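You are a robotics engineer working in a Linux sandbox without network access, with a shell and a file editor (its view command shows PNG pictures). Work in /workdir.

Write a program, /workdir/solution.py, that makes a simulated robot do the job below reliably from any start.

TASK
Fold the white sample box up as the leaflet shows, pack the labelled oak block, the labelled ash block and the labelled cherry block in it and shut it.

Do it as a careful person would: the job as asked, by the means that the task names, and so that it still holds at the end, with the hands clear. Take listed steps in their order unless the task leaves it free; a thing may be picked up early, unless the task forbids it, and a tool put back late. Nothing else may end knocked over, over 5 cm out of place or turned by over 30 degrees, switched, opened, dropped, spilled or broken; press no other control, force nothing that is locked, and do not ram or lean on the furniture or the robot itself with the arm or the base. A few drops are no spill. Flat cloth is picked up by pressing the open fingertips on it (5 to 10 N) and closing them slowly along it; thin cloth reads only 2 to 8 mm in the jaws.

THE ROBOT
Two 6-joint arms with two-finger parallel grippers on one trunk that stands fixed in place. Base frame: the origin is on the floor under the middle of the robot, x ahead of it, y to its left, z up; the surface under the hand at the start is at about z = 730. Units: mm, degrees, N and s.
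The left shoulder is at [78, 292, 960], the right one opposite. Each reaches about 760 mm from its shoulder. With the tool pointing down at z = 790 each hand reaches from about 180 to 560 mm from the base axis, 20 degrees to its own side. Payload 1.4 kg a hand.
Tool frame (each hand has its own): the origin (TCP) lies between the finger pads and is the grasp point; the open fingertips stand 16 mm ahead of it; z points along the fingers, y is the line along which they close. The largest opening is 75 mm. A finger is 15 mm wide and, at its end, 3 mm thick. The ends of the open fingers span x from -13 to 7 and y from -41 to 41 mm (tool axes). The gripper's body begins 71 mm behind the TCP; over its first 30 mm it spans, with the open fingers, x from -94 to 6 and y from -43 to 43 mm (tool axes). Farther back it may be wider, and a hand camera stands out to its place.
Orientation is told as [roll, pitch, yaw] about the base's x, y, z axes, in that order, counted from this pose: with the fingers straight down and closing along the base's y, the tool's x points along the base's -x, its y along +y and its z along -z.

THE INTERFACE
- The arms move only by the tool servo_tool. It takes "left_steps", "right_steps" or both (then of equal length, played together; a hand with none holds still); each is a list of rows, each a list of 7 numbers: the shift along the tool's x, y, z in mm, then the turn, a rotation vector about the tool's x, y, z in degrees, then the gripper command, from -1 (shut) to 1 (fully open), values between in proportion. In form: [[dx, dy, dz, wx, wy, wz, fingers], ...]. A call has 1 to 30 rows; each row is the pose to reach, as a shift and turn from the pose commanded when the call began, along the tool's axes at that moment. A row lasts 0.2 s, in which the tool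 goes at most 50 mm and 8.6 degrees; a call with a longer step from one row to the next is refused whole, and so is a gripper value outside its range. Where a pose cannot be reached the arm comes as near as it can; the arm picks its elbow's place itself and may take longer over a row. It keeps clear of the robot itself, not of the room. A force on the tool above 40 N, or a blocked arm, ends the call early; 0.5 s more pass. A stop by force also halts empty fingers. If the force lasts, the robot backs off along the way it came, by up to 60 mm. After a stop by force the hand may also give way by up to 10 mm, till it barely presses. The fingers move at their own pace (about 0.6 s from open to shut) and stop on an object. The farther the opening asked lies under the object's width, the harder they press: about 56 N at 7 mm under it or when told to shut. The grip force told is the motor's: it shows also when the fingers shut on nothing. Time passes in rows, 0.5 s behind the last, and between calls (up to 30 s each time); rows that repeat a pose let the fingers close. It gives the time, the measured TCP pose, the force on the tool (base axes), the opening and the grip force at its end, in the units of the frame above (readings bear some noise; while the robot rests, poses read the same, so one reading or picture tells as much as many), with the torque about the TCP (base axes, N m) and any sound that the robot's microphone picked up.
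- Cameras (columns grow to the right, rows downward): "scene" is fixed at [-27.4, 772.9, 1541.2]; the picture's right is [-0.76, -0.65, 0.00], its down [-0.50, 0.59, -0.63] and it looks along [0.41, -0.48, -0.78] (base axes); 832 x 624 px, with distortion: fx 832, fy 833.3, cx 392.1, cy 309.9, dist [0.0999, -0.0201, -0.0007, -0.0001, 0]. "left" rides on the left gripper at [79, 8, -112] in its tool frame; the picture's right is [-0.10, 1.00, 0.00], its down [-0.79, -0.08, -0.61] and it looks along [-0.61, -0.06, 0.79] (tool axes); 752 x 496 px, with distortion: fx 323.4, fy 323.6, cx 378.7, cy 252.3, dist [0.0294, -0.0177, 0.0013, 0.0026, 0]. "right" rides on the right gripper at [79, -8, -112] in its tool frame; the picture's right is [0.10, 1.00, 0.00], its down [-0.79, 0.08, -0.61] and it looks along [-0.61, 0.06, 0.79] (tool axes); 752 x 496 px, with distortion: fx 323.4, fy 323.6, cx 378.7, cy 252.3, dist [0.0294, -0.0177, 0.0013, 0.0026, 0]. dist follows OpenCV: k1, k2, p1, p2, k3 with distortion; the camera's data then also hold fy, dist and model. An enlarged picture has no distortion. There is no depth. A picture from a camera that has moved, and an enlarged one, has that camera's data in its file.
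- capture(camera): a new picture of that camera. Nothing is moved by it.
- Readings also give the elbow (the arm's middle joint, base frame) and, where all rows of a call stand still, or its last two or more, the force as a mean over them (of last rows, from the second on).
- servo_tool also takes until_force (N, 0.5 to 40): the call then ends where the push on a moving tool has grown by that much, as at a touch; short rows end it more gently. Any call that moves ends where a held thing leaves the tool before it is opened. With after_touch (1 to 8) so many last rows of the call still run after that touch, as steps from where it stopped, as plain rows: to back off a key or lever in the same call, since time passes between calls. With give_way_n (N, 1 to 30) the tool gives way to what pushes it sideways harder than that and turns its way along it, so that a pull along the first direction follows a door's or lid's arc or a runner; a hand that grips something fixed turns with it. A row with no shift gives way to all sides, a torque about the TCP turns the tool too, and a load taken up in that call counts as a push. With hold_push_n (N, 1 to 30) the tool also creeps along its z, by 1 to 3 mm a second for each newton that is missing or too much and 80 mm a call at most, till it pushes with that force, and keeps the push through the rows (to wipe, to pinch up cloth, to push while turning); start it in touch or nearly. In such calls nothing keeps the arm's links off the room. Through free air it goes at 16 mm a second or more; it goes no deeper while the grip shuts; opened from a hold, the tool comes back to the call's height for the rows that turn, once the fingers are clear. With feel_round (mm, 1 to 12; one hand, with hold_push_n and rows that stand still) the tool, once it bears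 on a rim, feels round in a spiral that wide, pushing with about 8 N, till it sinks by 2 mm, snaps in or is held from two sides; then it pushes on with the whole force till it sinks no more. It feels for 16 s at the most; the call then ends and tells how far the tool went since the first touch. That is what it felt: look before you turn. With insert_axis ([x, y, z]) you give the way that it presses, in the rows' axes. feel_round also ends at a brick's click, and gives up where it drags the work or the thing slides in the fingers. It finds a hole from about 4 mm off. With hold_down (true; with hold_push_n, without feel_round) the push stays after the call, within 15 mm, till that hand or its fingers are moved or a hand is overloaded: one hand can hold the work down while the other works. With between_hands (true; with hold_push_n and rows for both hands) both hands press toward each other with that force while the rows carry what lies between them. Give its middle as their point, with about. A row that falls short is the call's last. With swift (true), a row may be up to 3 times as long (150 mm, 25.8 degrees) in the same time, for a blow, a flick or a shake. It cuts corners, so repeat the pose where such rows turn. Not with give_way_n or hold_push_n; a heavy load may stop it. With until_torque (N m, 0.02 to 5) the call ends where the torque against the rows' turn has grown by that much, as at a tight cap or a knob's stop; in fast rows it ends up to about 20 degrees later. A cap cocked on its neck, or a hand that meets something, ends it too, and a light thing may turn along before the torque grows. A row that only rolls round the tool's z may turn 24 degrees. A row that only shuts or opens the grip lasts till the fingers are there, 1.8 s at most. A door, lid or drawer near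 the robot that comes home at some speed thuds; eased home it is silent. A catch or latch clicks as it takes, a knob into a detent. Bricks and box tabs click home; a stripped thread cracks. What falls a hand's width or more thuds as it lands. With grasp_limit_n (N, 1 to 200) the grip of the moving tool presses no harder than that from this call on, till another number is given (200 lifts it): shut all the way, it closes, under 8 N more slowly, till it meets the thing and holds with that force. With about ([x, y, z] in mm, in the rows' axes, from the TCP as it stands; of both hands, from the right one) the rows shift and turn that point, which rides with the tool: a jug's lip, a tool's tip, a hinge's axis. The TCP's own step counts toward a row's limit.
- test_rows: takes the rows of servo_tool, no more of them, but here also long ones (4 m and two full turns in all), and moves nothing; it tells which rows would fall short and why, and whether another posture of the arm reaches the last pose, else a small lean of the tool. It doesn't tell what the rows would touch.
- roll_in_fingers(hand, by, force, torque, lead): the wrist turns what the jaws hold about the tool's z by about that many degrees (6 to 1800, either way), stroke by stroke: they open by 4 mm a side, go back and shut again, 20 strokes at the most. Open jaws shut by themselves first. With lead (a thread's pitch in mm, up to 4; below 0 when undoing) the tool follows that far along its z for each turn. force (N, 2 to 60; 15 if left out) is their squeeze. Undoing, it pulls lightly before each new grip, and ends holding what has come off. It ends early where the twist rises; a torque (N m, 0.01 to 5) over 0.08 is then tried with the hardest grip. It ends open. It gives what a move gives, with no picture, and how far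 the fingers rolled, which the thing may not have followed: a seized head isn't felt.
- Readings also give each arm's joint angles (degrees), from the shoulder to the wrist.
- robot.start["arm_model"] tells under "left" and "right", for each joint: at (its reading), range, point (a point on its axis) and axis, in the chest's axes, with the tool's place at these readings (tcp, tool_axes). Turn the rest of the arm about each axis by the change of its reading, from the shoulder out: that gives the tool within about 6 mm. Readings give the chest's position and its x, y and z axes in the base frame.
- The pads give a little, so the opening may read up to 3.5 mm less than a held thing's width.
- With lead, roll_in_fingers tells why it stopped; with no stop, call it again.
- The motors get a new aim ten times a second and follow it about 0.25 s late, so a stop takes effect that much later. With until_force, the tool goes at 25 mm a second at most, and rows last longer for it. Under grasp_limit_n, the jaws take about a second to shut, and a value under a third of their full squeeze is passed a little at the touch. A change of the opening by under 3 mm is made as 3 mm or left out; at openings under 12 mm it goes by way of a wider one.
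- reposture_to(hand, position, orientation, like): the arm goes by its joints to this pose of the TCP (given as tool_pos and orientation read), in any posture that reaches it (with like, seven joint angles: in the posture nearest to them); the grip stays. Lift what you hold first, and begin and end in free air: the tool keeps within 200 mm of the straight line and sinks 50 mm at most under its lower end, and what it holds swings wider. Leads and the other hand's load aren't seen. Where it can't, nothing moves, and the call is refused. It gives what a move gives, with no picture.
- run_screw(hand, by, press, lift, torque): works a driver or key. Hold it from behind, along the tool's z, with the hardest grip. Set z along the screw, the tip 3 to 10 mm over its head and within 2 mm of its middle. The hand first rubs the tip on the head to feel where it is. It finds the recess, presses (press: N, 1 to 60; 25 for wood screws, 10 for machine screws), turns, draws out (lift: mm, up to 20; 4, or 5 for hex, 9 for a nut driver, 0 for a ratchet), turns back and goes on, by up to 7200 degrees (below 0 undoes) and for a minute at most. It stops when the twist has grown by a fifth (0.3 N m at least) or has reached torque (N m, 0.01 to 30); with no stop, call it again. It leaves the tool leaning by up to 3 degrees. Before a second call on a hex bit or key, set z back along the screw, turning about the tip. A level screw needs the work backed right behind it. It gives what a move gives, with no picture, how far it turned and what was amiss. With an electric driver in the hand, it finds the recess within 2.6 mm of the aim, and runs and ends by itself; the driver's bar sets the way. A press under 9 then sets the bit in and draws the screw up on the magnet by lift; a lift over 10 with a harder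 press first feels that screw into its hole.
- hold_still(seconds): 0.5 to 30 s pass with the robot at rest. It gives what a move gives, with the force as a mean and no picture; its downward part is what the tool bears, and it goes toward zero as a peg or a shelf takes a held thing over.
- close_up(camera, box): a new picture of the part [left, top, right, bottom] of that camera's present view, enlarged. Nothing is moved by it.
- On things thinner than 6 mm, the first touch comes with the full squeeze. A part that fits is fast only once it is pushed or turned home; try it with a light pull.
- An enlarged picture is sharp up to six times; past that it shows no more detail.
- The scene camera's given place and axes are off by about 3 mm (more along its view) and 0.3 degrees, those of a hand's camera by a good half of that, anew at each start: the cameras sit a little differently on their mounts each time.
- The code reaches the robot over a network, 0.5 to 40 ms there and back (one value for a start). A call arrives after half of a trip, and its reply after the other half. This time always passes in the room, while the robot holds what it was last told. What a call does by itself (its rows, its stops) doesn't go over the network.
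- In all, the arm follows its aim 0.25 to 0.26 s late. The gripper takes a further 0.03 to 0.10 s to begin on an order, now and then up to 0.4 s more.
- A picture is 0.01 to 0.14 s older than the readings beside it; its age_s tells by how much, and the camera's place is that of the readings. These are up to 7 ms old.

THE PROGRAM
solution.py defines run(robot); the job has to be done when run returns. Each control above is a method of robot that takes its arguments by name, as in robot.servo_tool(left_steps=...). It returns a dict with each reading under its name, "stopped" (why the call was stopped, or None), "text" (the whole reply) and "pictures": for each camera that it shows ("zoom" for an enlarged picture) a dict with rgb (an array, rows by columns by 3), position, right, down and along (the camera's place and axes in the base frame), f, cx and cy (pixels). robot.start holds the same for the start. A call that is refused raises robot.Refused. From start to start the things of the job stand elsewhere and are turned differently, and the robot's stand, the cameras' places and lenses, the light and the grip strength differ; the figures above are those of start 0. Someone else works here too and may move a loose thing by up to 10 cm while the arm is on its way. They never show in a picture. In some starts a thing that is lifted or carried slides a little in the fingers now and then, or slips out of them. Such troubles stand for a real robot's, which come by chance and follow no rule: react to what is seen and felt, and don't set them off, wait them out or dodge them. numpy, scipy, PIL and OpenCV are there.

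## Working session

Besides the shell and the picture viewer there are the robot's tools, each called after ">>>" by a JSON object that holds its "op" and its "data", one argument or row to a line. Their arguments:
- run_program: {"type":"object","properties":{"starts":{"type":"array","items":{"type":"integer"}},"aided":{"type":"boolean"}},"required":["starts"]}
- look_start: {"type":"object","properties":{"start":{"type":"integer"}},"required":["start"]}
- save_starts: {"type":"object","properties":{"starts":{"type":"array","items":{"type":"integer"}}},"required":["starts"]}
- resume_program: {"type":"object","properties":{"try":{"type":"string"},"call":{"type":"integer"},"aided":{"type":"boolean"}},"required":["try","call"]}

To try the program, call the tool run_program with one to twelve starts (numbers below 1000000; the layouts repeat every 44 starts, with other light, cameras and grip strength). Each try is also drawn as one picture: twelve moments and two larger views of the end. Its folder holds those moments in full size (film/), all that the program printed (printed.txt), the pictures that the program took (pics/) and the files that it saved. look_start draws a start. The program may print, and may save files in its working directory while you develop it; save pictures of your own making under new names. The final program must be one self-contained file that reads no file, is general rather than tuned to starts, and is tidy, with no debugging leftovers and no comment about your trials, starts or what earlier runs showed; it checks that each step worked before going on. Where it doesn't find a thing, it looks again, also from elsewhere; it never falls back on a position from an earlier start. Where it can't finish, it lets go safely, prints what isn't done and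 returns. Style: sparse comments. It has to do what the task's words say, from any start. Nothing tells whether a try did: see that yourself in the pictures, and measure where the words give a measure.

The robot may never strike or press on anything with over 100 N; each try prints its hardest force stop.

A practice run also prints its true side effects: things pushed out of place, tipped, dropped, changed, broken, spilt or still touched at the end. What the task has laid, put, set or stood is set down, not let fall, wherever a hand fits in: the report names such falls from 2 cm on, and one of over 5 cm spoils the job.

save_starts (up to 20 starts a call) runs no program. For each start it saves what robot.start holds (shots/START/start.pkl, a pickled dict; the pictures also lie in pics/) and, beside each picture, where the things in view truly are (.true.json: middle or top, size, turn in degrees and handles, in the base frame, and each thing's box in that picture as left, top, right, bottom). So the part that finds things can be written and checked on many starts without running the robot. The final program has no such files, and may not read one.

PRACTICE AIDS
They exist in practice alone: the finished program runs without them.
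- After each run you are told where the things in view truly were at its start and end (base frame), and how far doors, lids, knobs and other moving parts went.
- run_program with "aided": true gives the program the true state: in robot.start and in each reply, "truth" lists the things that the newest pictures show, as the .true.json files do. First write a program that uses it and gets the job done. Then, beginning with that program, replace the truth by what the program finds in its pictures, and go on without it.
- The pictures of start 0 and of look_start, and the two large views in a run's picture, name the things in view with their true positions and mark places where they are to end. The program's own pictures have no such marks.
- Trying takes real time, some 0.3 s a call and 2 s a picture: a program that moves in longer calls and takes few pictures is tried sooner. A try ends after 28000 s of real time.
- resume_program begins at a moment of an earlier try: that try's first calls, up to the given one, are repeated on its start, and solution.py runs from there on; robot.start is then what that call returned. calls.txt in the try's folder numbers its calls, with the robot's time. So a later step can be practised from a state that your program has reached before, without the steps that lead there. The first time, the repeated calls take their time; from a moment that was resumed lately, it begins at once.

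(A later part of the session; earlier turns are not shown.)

```bash
cd /workdir; wc -l src/*.py
```

```text
  354 src/core.py
   69 src/dbg.py
   94 src/dev0.py
   39 src/dev1.py
  369 src/fold.py
   55 src/lid.py
   99 src/model.py
  255 src/place.py
  142 src/plan.py
 1476 total
```

```bash
cd /workdir; cat exp/e32.py; cat src/core.py
```

```text
RESUME=('057_start0',422)
class Curl(Pinch):
    def outline(s):
        inset,wide=s.WIDTH-s.length,s.WIDTH+8
        return [lifted(s.straddle(inset,0,wide),45),s.straddle(inset,-3,wide,s.PRESS),s.straddle(inset,18,s.WIDTH,s.PRESS),s.straddle(inset,30,50,s.PRESS)]
    def run(s,a0,a1,N,G0,G1,pull,name):
        L,wide=s.length,74.; inset=min(s.WIDTH-L*cos(a0),42); c=s.cell
        def say(tag):
            c.robot.capture(camera=s.arm.hand); tr={NAMES.get(t['name'][17:]):t.get('now') for t in c.robot.log[-1]['truth']}; b=[t for t in c.robot.log[-1]['truth'] if t['name']=='white sample box']
            o,i=s.tip(),s.tip(-1); print('  ',tag,'a',tr.get(name),'w',s.arm.read('opening'),s.arm.read('grasp_force'),'in',np.round(i,1),'out',np.round(o,1),'tilt',round(np.degrees(np.arctan2(o[1]-i[1],o[0]-i[0]))),b and b[0]['centre'][:2])
        s.come(lifted(s.straddle(inset,0,wide),45))
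        s.touch(s.straddle(inset,-np.degrees(CARD/wide),wide,share=0.5),12)
        level=np.degrees((s.tip()[1]-s.tip(-1)[1]+CARD)/wide)
        def flat(width,press,opening=None): return s.straddle(inset,level-np.degrees(CARD/width),width,press,0.85,opening)
        s.go(flat(wide,N)); s.go(flat(s.WIDTH,N,0),hold=6,grasp_limit_n=G0); say('shut')
        held=s.arm.read('opening'); foot=-s.tip(-1)[0]; back=held-L*cos(a0)-1.5*sin(a0)
        def geo(a): return vec(back+L*cos(a)+1.5*sin(a),L*sin(a)-1.5)
        E=geo(a0); t0=-np.degrees(CARD/held); bite=E[1]*cos(t0)-E[0]*sin(t0)
        prev=a0
        for a in np.linspace(a0,a1,int((a1-a0)/11)+2)[1:]:
            aims=[]
            for x in np.linspace(prev,a,4)[1:]:
                E=geo(x); t=min(30,np.degrees(np.arctan2(E[1],E[0])-np.arcsin(bite/np.linalg.norm(E)))); w=E@vec(cos(t),sin(t))
                aim=s.straddle(foot,level+t,w,N,min(1,0.85+(x-a0)/20),0 if x<75 else max(w-1.5,0))
                aims.append(aim._replace(force=aim.force-pull*s.out*min(1,(t+3)/15)))
            s.go(*aims,hold=1,grasp_limit_n=float(np.interp(t,(5,18),(G0,G1)))); say('%d t%d w%d'%(a,t,w)); prev=a
        c.robot.hold_still(seconds=3); say('dwell')
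        s.go(s.straddle(foot+1,t,w+6,8),s.straddle(foot+1,t/2,wide,5),lifted(s.straddle(foot+1,0,wide),6),lifted(s.straddle(foot-8,0,wide),55))
def curl(c,name,*par):
    crease,out,length,span,moment,_=FLAPS[name]
    for k in range(3):
        a0=max(0,c.angles[name])
        if a0>48: return
        works=[Curl(c,arm,crease,out,length,sh,fl,0) for arm in c.arms.values() for sh in np.linspace(-span,span,3) for fl in(1,-1)]
        w=arrange(c,Job(c,works,family(name)),3).work
        w.run(a0,48 if a0<15 else 112,*par,name); c.check(w.arm)
def main(c):
    c.check(carry(c,flat_pose(385,170,0)))
    curl(c,'wing-',22,10,6,2)
    curl(c,'wing+',22,10,6,2)
    curl(c,'tuck',26,12,9,4)
"""Folds the sample box, packs the three blocks in it and shuts it."""
import re
from collections import namedtuple

import cv2
import numpy as np
from scipy.ndimage import map_coordinates
from scipy.optimize import least_squares
from scipy.spatial.distance import cdist

TABLE = 730.0
UP = np.array([0.0, 0.0, 1.0])
NONE = np.zeros(3)


class Trouble(Exception):
    """A step that could not be done."""


class NoWay(Trouble):
    """No clear way was found."""


# ---------------------------------------------------------------- geometry

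def vec(*values):
    return np.array(values, float)


def unit(v):
    return np.asarray(v, float) / np.linalg.norm(v)


def rv(degrees):
    return cv2.Rodrigues(np.radians(np.asarray(degrees, float)))[0]


def turn_of(R):
    w = vec(R[2, 1] - R[1, 2], R[0, 2] - R[2, 0], R[1, 0] - R[0, 1]) / 2
    sine, cosine = np.linalg.norm(w), (np.trace(R) - 1) / 2
    if cosine < -0.99:
        return np.degrees(cv2.Rodrigues(np.ascontiguousarray(R))[0].ravel())
    return np.degrees(w * (np.arctan2(sine, cosine) / sine if sine > 1e-9 else 1.0))


def T(R=np.eye(3), p=NONE):
    M = np.eye(4)
    M[:3, :3] = R
    M[:3, 3] = p
    return M


def inv(M):
    return T(M[:3, :3].T, -M[:3, :3].T @ M[:3, 3])


def apply(M, points):
    return np.asarray(points, float) @ M[:3, :3].T + M[:3, 3]


def about(point, degrees):
    R = rv(degrees)
    return T(R, point - R @ point)


def squared(R):
    U, _, V = np.linalg.svd(R)
    return U @ V


def blend(A, B, share):
    R = A[:3, :3] @ rv(turn_of(A[:3, :3].T @ B[:3, :3]) * share)
    return T(R, A[:3, 3] + (B[:3, 3] - A[:3, 3]) * share)


def gap(A, B):
    return np.linalg.norm(B[:3, 3] - A[:3, 3]), np.linalg.norm(turn_of(A[:3, :3].T @ B[:3, :3]))


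def flat_pose(x, y, yaw, z=TABLE):
    return T(rv([0, 0, yaw]), [x, y, z])


def yaw_of(M):
    return np.degrees(np.arctan2(M[1, 0], M[0, 0]))


def wrap(angle, period=360.0):
    return (angle + period / 2) % period - period / 2


def cos(degrees):
    return np.cos(np.radians(degrees))


def sin(degrees):
    return np.sin(np.radians(degrees))


# ---------------------------------------------------------------- the arms

DOWN = np.diag([-1.0, 1.0, -1.0])
TIP = vec(1.5, 0, 16)
JOINTS = [0, 1, 3, 4, 5, 6]
STIFFNESS = np.radians([80, 80, 80, 10, 10, 10])  # N m per degree
FRICTION = vec(0.25, 1.0, 0.6, 0.5, 0.48, 0.42)  # degrees of lag
GIVE = 0.16  # mm per N that the readings don't show

# A pose of the tool, the force it is to exert at the tool point `at`, and its opening.
Aim = namedtuple('Aim', 'pose force at opening', defaults=(NONE, TIP, None))


def stacked(aims):
    return Aim(*(np.array(column, float) for column in zip(*aims)))


def moved(frame, aim):
    return aim._replace(pose=frame @ aim.pose, force=aim.force @ frame[:3, :3].T)


def lifted(aim, height):
    return aim._replace(pose=T(p=UP * height) @ aim.pose, force=NONE)


def pressing(aim, press, sideways=NONE):
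    return aim._replace(pose=T(p=-UP * GIVE * press) @ aim.pose, force=sideways - press * UP)


def placed(point, R, at=TIP):
    return T(R, np.asarray(point, float) - R @ at)


def leaning(heading, lean):
    """Fingers level with each other, pointing down and by `lean` toward the heading."""
    return rv([0, 0, heading]) @ rv([0, -lean, 0]) @ DOWN


def sole(lean):
    return vec(1.5 + 5.5 * np.clip(lean / 5, -1, 1), 0, 16)


class Kinematics:
    def __init__(self, model, chest):
        self.axes = np.array([unit(a) for a in np.array(model['axis'])[JOINTS]])
        self.points = p = np.array(model['point'])[JOINTS] + chest
        self.zero = np.array(model['at'])[JOINTS]
        self.limits = np.array(model['range'], float)[JOINTS]
        self.tool = T(squared(np.array(model['tool_axes']).T), np.array(model['tcp']) + chest)
        wrist = p[5] + self.axes[5] * ((p[4] - p[5]) @ self.axes[5])
        self.wrist = apply(inv(self.tool), wrist)
        self.lengths = np.linalg.norm([p[2] - p[1], p[3] - p[2], wrist - p[3]], axis=1)
        self.neck = np.linalg.norm((p[1] - p[0])[:2])
        shapes = self.shape(self.pose(self.zero + np.eye(7, 6, -1)))[0]
        self.signs = np.sign(np.diag(shapes[1:] - shapes[0]))
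        self.origin = self.zero - self.signs * shapes[0]

    def chain(self, q):
        """The tool's pose, and each joint's axis and a point on it; q may hold many postures."""
        M, axes, points = np.broadcast_to(np.eye(4), q.shape[:-1] + (4, 4)), [], []
        for axis, point, angle in zip(self.axes, self.points, (q - self.zero).T):
            axes.append(M[..., :3, :3] @ axis)
            points.append(M[..., :3, :3] @ point + M[..., :3, 3])
            K = np.zeros((4, 4))
            K[:3] = np.c_[np.cross(np.eye(3), axis), np.cross(point, axis)]
            M = M @ (np.eye(4) + np.multiply.outer(sin(angle), K) + np.multiply.outer(1 - cos(angle), K @ K))
        return M @ self.tool, np.stack(axes, -2), np.stack(points, -2)

    def pose(self, q):
        return self.chain(q)[0]

    def torques(self, q, force, at):
        M, axes, points = self.chain(q)
        point = (M[..., :3, :3] @ at[..., None])[..., 0] + M[..., :3, 3]
        return (np.cross(axes, point[..., None, :] - points) * force[..., None, :]).sum(-1) / 1000

    def shape(self, poses):
        """For many poses at once: the links' angles, the reach left, and shoulder, elbow and wrist points."""
        upper, fore, hand = self.lengths
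        x, z = poses[:, :3, 0], poses[:, :3, 2]
        wrist = poses[:, :3, :3] @ self.wrist + poses[:, :3, 3]
        heading = np.arctan2(*(wrist - self.points[0])[:, 1::-1].T)
        out = np.c_[np.cos(heading), np.sin(heading), 0 * heading]

        def ray(rise):
            return out * np.cos(rise)[:, None] + UP * np.sin(rise)[:, None]
        shoulder = vec(*self.points[0][:2], self.points[1][2]) + self.neck * out
        pitch = np.arctan2((z * out).sum(1), -z[:, 2]) - np.pi / 2
        knuckle = wrist - hand * ray(pitch)
        d = knuckle - shoulder
        span = np.linalg.norm(d, axis=1)
        rise = np.arctan2(d[:, 2], (d * out).sum(1)) + np.arccos(
            np.clip((upper ** 2 + span ** 2 - fore ** 2) / (2 * upper * span), -1, 1))
        bend = np.arccos(np.clip((span ** 2 - upper ** 2 - fore ** 2) / (2 * upper * fore), -1, 1))
        across = ray(pitch + np.pi / 2)
        sway = np.arcsin(np.clip((z * np.cross(UP, out)).sum(1), -1, 1))
        roll = np.arctan2((np.cross(x, across) * z).sum(1), -(x * across).sum(1))
        angles = np.degrees(np.c_[heading, rise, bend, rise - bend - pitch, sway, roll])
        return angles, upper + fore - span, (shoulder, shoulder + upper * ray(rise), knuckle, wrist, across)

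    def inverse(self, poses):
        """Joint angles for each pose, and the degrees left to the nearest limit."""
        angles, reach, _ = self.shape(poses)
        q = self.origin + self.signs * angles
        slack = np.minimum(q - self.limits[:, 0], self.limits[:, 1] - q).min(1)
        return q, np.minimum(slack, reach / 2 - 1)


class Arm:
    """Plans in true coordinates and makes up for joint offsets, friction and softness."""

    def __init__(self, cell, hand):
        start = cell.robot.start
        self.cell, self.hand = cell, hand
        self.kin = Kinematics(start['arm_model'][hand], vec(0, 0, round(start['chest position'][2])))
        self.offset, self.bias, self.lag = np.zeros(6), vec(0, 0, -0.3, 0, 0, 0), FRICTION.copy()
        self.opening, self.adrift, self.laden = self.read('opening'), False, False
        self.rest, self.brace = vec(-15, -5, 95, 70, 90, 0), None
        self.restart()

    def read(self, name):
        return self.cell.reply[f'{self.hand}_{name}']

    def joints(self):
        return np.array(self.read('joint angles'))[JOINTS]

    def read_pose(self):
        roll, pitch, yaw = self.read('orientation')
        return T(rv([0, 0, yaw]) @ rv([0, pitch, 0]) @ rv([roll, 0, 0]) @ DOWN, self.read('tool_pos'))

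    def restart(self):
        self.sent, self.q = self.read_pose(), self.joints()
        self.side, self.torque, self.force = np.zeros(6), np.zeros(6), NONE

    def pose(self):
        return self.kin.pose(self.joints() + self.offset)

    def goal(self):
        return self.kin.pose(self.q + self.offset)

    def command(self, q, torque):
        self.side = np.clip(self.side + (q - self.q) / 0.05, -1, 1)
        self.q, self.torque = q, torque
        row = {self: (self.kin.pose(q + self.bias + self.lag * self.side + torque / STIFFNESS), self.opening)}
        if self.brace:
            arm, hold = self.brace
            row.update(arm.command(arm.q, arm.kin.torques(arm.q, hold.force - self.force * (0.5, 0.5, 0), hold.at)))
        return row

    def solve(self, pose):
        (q,), (slack,) = self.kin.inverse(pose[None])
        if slack < -4:
            raise Trouble('a pose is out of the %s arm\'s reach' % self.hand)
        return q - self.offset

    def row(self, aim):
        q, self.force = self.solve(aim.pose), aim.force
        return self.command(q, self.kin.torques(q, aim.force, aim.at))

    def move(self, *aims, step=30.0, turn=6.0, hold=0, ease=False, **options):
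        """Goes through the aims in straight lines."""
        rows = []
        for aim in aims:
            self.solve(aim.pose)
        for aim in aims:
            A, B, torque, force = self.goal() @ T(p=aim.at), aim.pose @ T(p=aim.at), self.torque, self.force
            change = np.abs(self.kin.torques(self.q, aim.force, aim.at) - torque).max()
            count = int(np.ceil(max(*np.divide(gap(A, B), (step, turn)), change / 0.7, 1.0) - 0.01))
            self.opening = self.opening if aim.opening is None else aim.opening
            shares = np.arange(1, count + 1) / count
            if ease and aim is aims[-1]:
                shares = np.r_[shares[:-1], 1 - vec(0.45, 0.15, 0.03, 0) / count]
            for share in shares:
                q = self.kin.inverse((blend(A, B, share) @ T(p=-aim.at))[None])[0][0] - self.offset
                self.force = force + share * (aim.force - force)
                rows.append(self.command(q, torque + share * (self.kin.torques(q, aim.force, aim.at) - torque)))
        self.send(rows + rows[-1:] * hold, **options)

    def follow(self, aims, limit=8.0, gain=0.7, **options):
        """Goes from aim to aim against a load, adding what force it takes to stay on the way."""
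        extra = NONE
        for aim in aims:
            self.move(aim._replace(force=aim.force + extra), **options)
            levers = self.kin.torques(self.q, np.eye(3), aim.at)
            give = levers / STIFFNESS @ levers.T * np.radians(1000) + GIVE * np.eye(3)
            extra = extra + gain * np.linalg.solve(give, apply(aim.pose, aim.at) - apply(self.pose(), aim.at))
            extra = extra * min(1, limit / np.linalg.norm(extra))
            self.cell.spy(self, extra, aim.at)  #D

    def swing(self, *stops, pace=7.0):
        rows = []
        for q in stops:
            start = self.q
            count = int(np.ceil(max(np.abs((q - start) / [0.8, 0.8, 1, 1, 1, 1.2]).max() / pace, 1)))
            rows += [self.command(start + (q - start) * (i + 1) / count, np.zeros(6)) for i in range(count)]
        self.send(rows)

    def grip(self, opening, hold=0, **options):
        self.opening = opening
        self.send([self.command(self.q, self.torque)] * (1 + hold), **options)

    def settle(self, within=1.5):
        """In free air, corrects what the readings say is left of the way."""
        for _ in range(2):
            shift, turn = gap(self.pose() @ T(p=TIP), self.goal() @ T(p=TIP))
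            if shift < within and turn < 0.4 * within:
                return
            error = np.clip(self.q - self.joints(), -1.2, 1.2)
            before = self.bias + self.lag * self.side
            self.side = np.where(np.abs(error) > 0.25, np.sign(error), self.side)
            self.bias = np.clip(self.bias + 0.5 * error, -1.2, 1.2)
            after = self.bias + self.lag * self.side
            self.send([{self: (self.kin.pose(self.q + before + (after - before) * share), self.opening)}
                       for share in (0.55, 0.8, 0.93, 1.0)])

    def send(self, rows, **options):
        """Each row tells the pose to command and the opening, for this arm and for one that braces it."""
        arms, again = list(rows[0]), 0
        while rows:
            steps, last = [], {arm: arm.sent for arm in arms}
            for row in rows:
                count = int(max(max(np.divide(gap(last[arm], row[arm][0]), (49.0, 8.4))) for arm in arms)) + 1
                steps += [{arm: (blend(last[arm], row[arm][0], (i + 1) / count), row[arm][1]) for arm in arms}
                          for i in range(count)]
                last = {arm: row[arm][0] for arm in arms}
            tables, rows = {}, steps[30:]
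            for arm in arms:
                back, table = inv(arm.sent), tables.setdefault(arm.hand + '_steps', [])
                for arm.sent, opening in (step[arm] for step in steps[:30]):
                    D = back @ arm.sent
                    table.append([float(x) for x in (*D[:3, 3], *turn_of(D[:3, :3]), opening / 37.5 - 1)])
            reply = self.cell.reply = self.cell.robot.servo_tool(**tables, **options)
            self.cell.heard += reply.get('heard') or ''
            short = [float(mm) + 4 * float(degrees)
                     for mm, degrees in re.findall(r'short by ([\d.]+) mm and ([\d.]+) degrees', reply['text'])]
            for arm in arms:
                arm.adrift |= bool(short or reply['stopped'])
            # A pad that merely comes off the card stops the call too.
            parted = re.search(r'row (\d+).*left the tool', reply['stopped'] or '')
            if parted and not self.laden and again < 4:
                rows, again = steps[max(int(parted.group(1)) - 2, 0):], again + 1
                for arm in arms:
                    arm.sent = arm.read_pose()
            elif reply['stopped'] or max(short, default=0) > 12:
                for arm in arms:
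                    arm.restart()
                raise Trouble('the %s arm was stopped' % self.hand)

    def anchor(self):
        """In free air after a stop: commands a known pose, from which the rows count again."""
        R = self.sent[:3, :3] @ DOWN
        angles = np.degrees([np.arctan2(R[2, 1], R[2, 2]), -np.arcsin(R[2, 0]), np.arctan2(R[1, 0], R[0, 0])])
        self.cell.reply = self.cell.robot.reposture_to(hand=self.hand, position=self.sent[:3, 3].tolist(),
                                                       orientation=angles.tolist(), like=list(self.read('joint angles')))
        self.adrift = False
```

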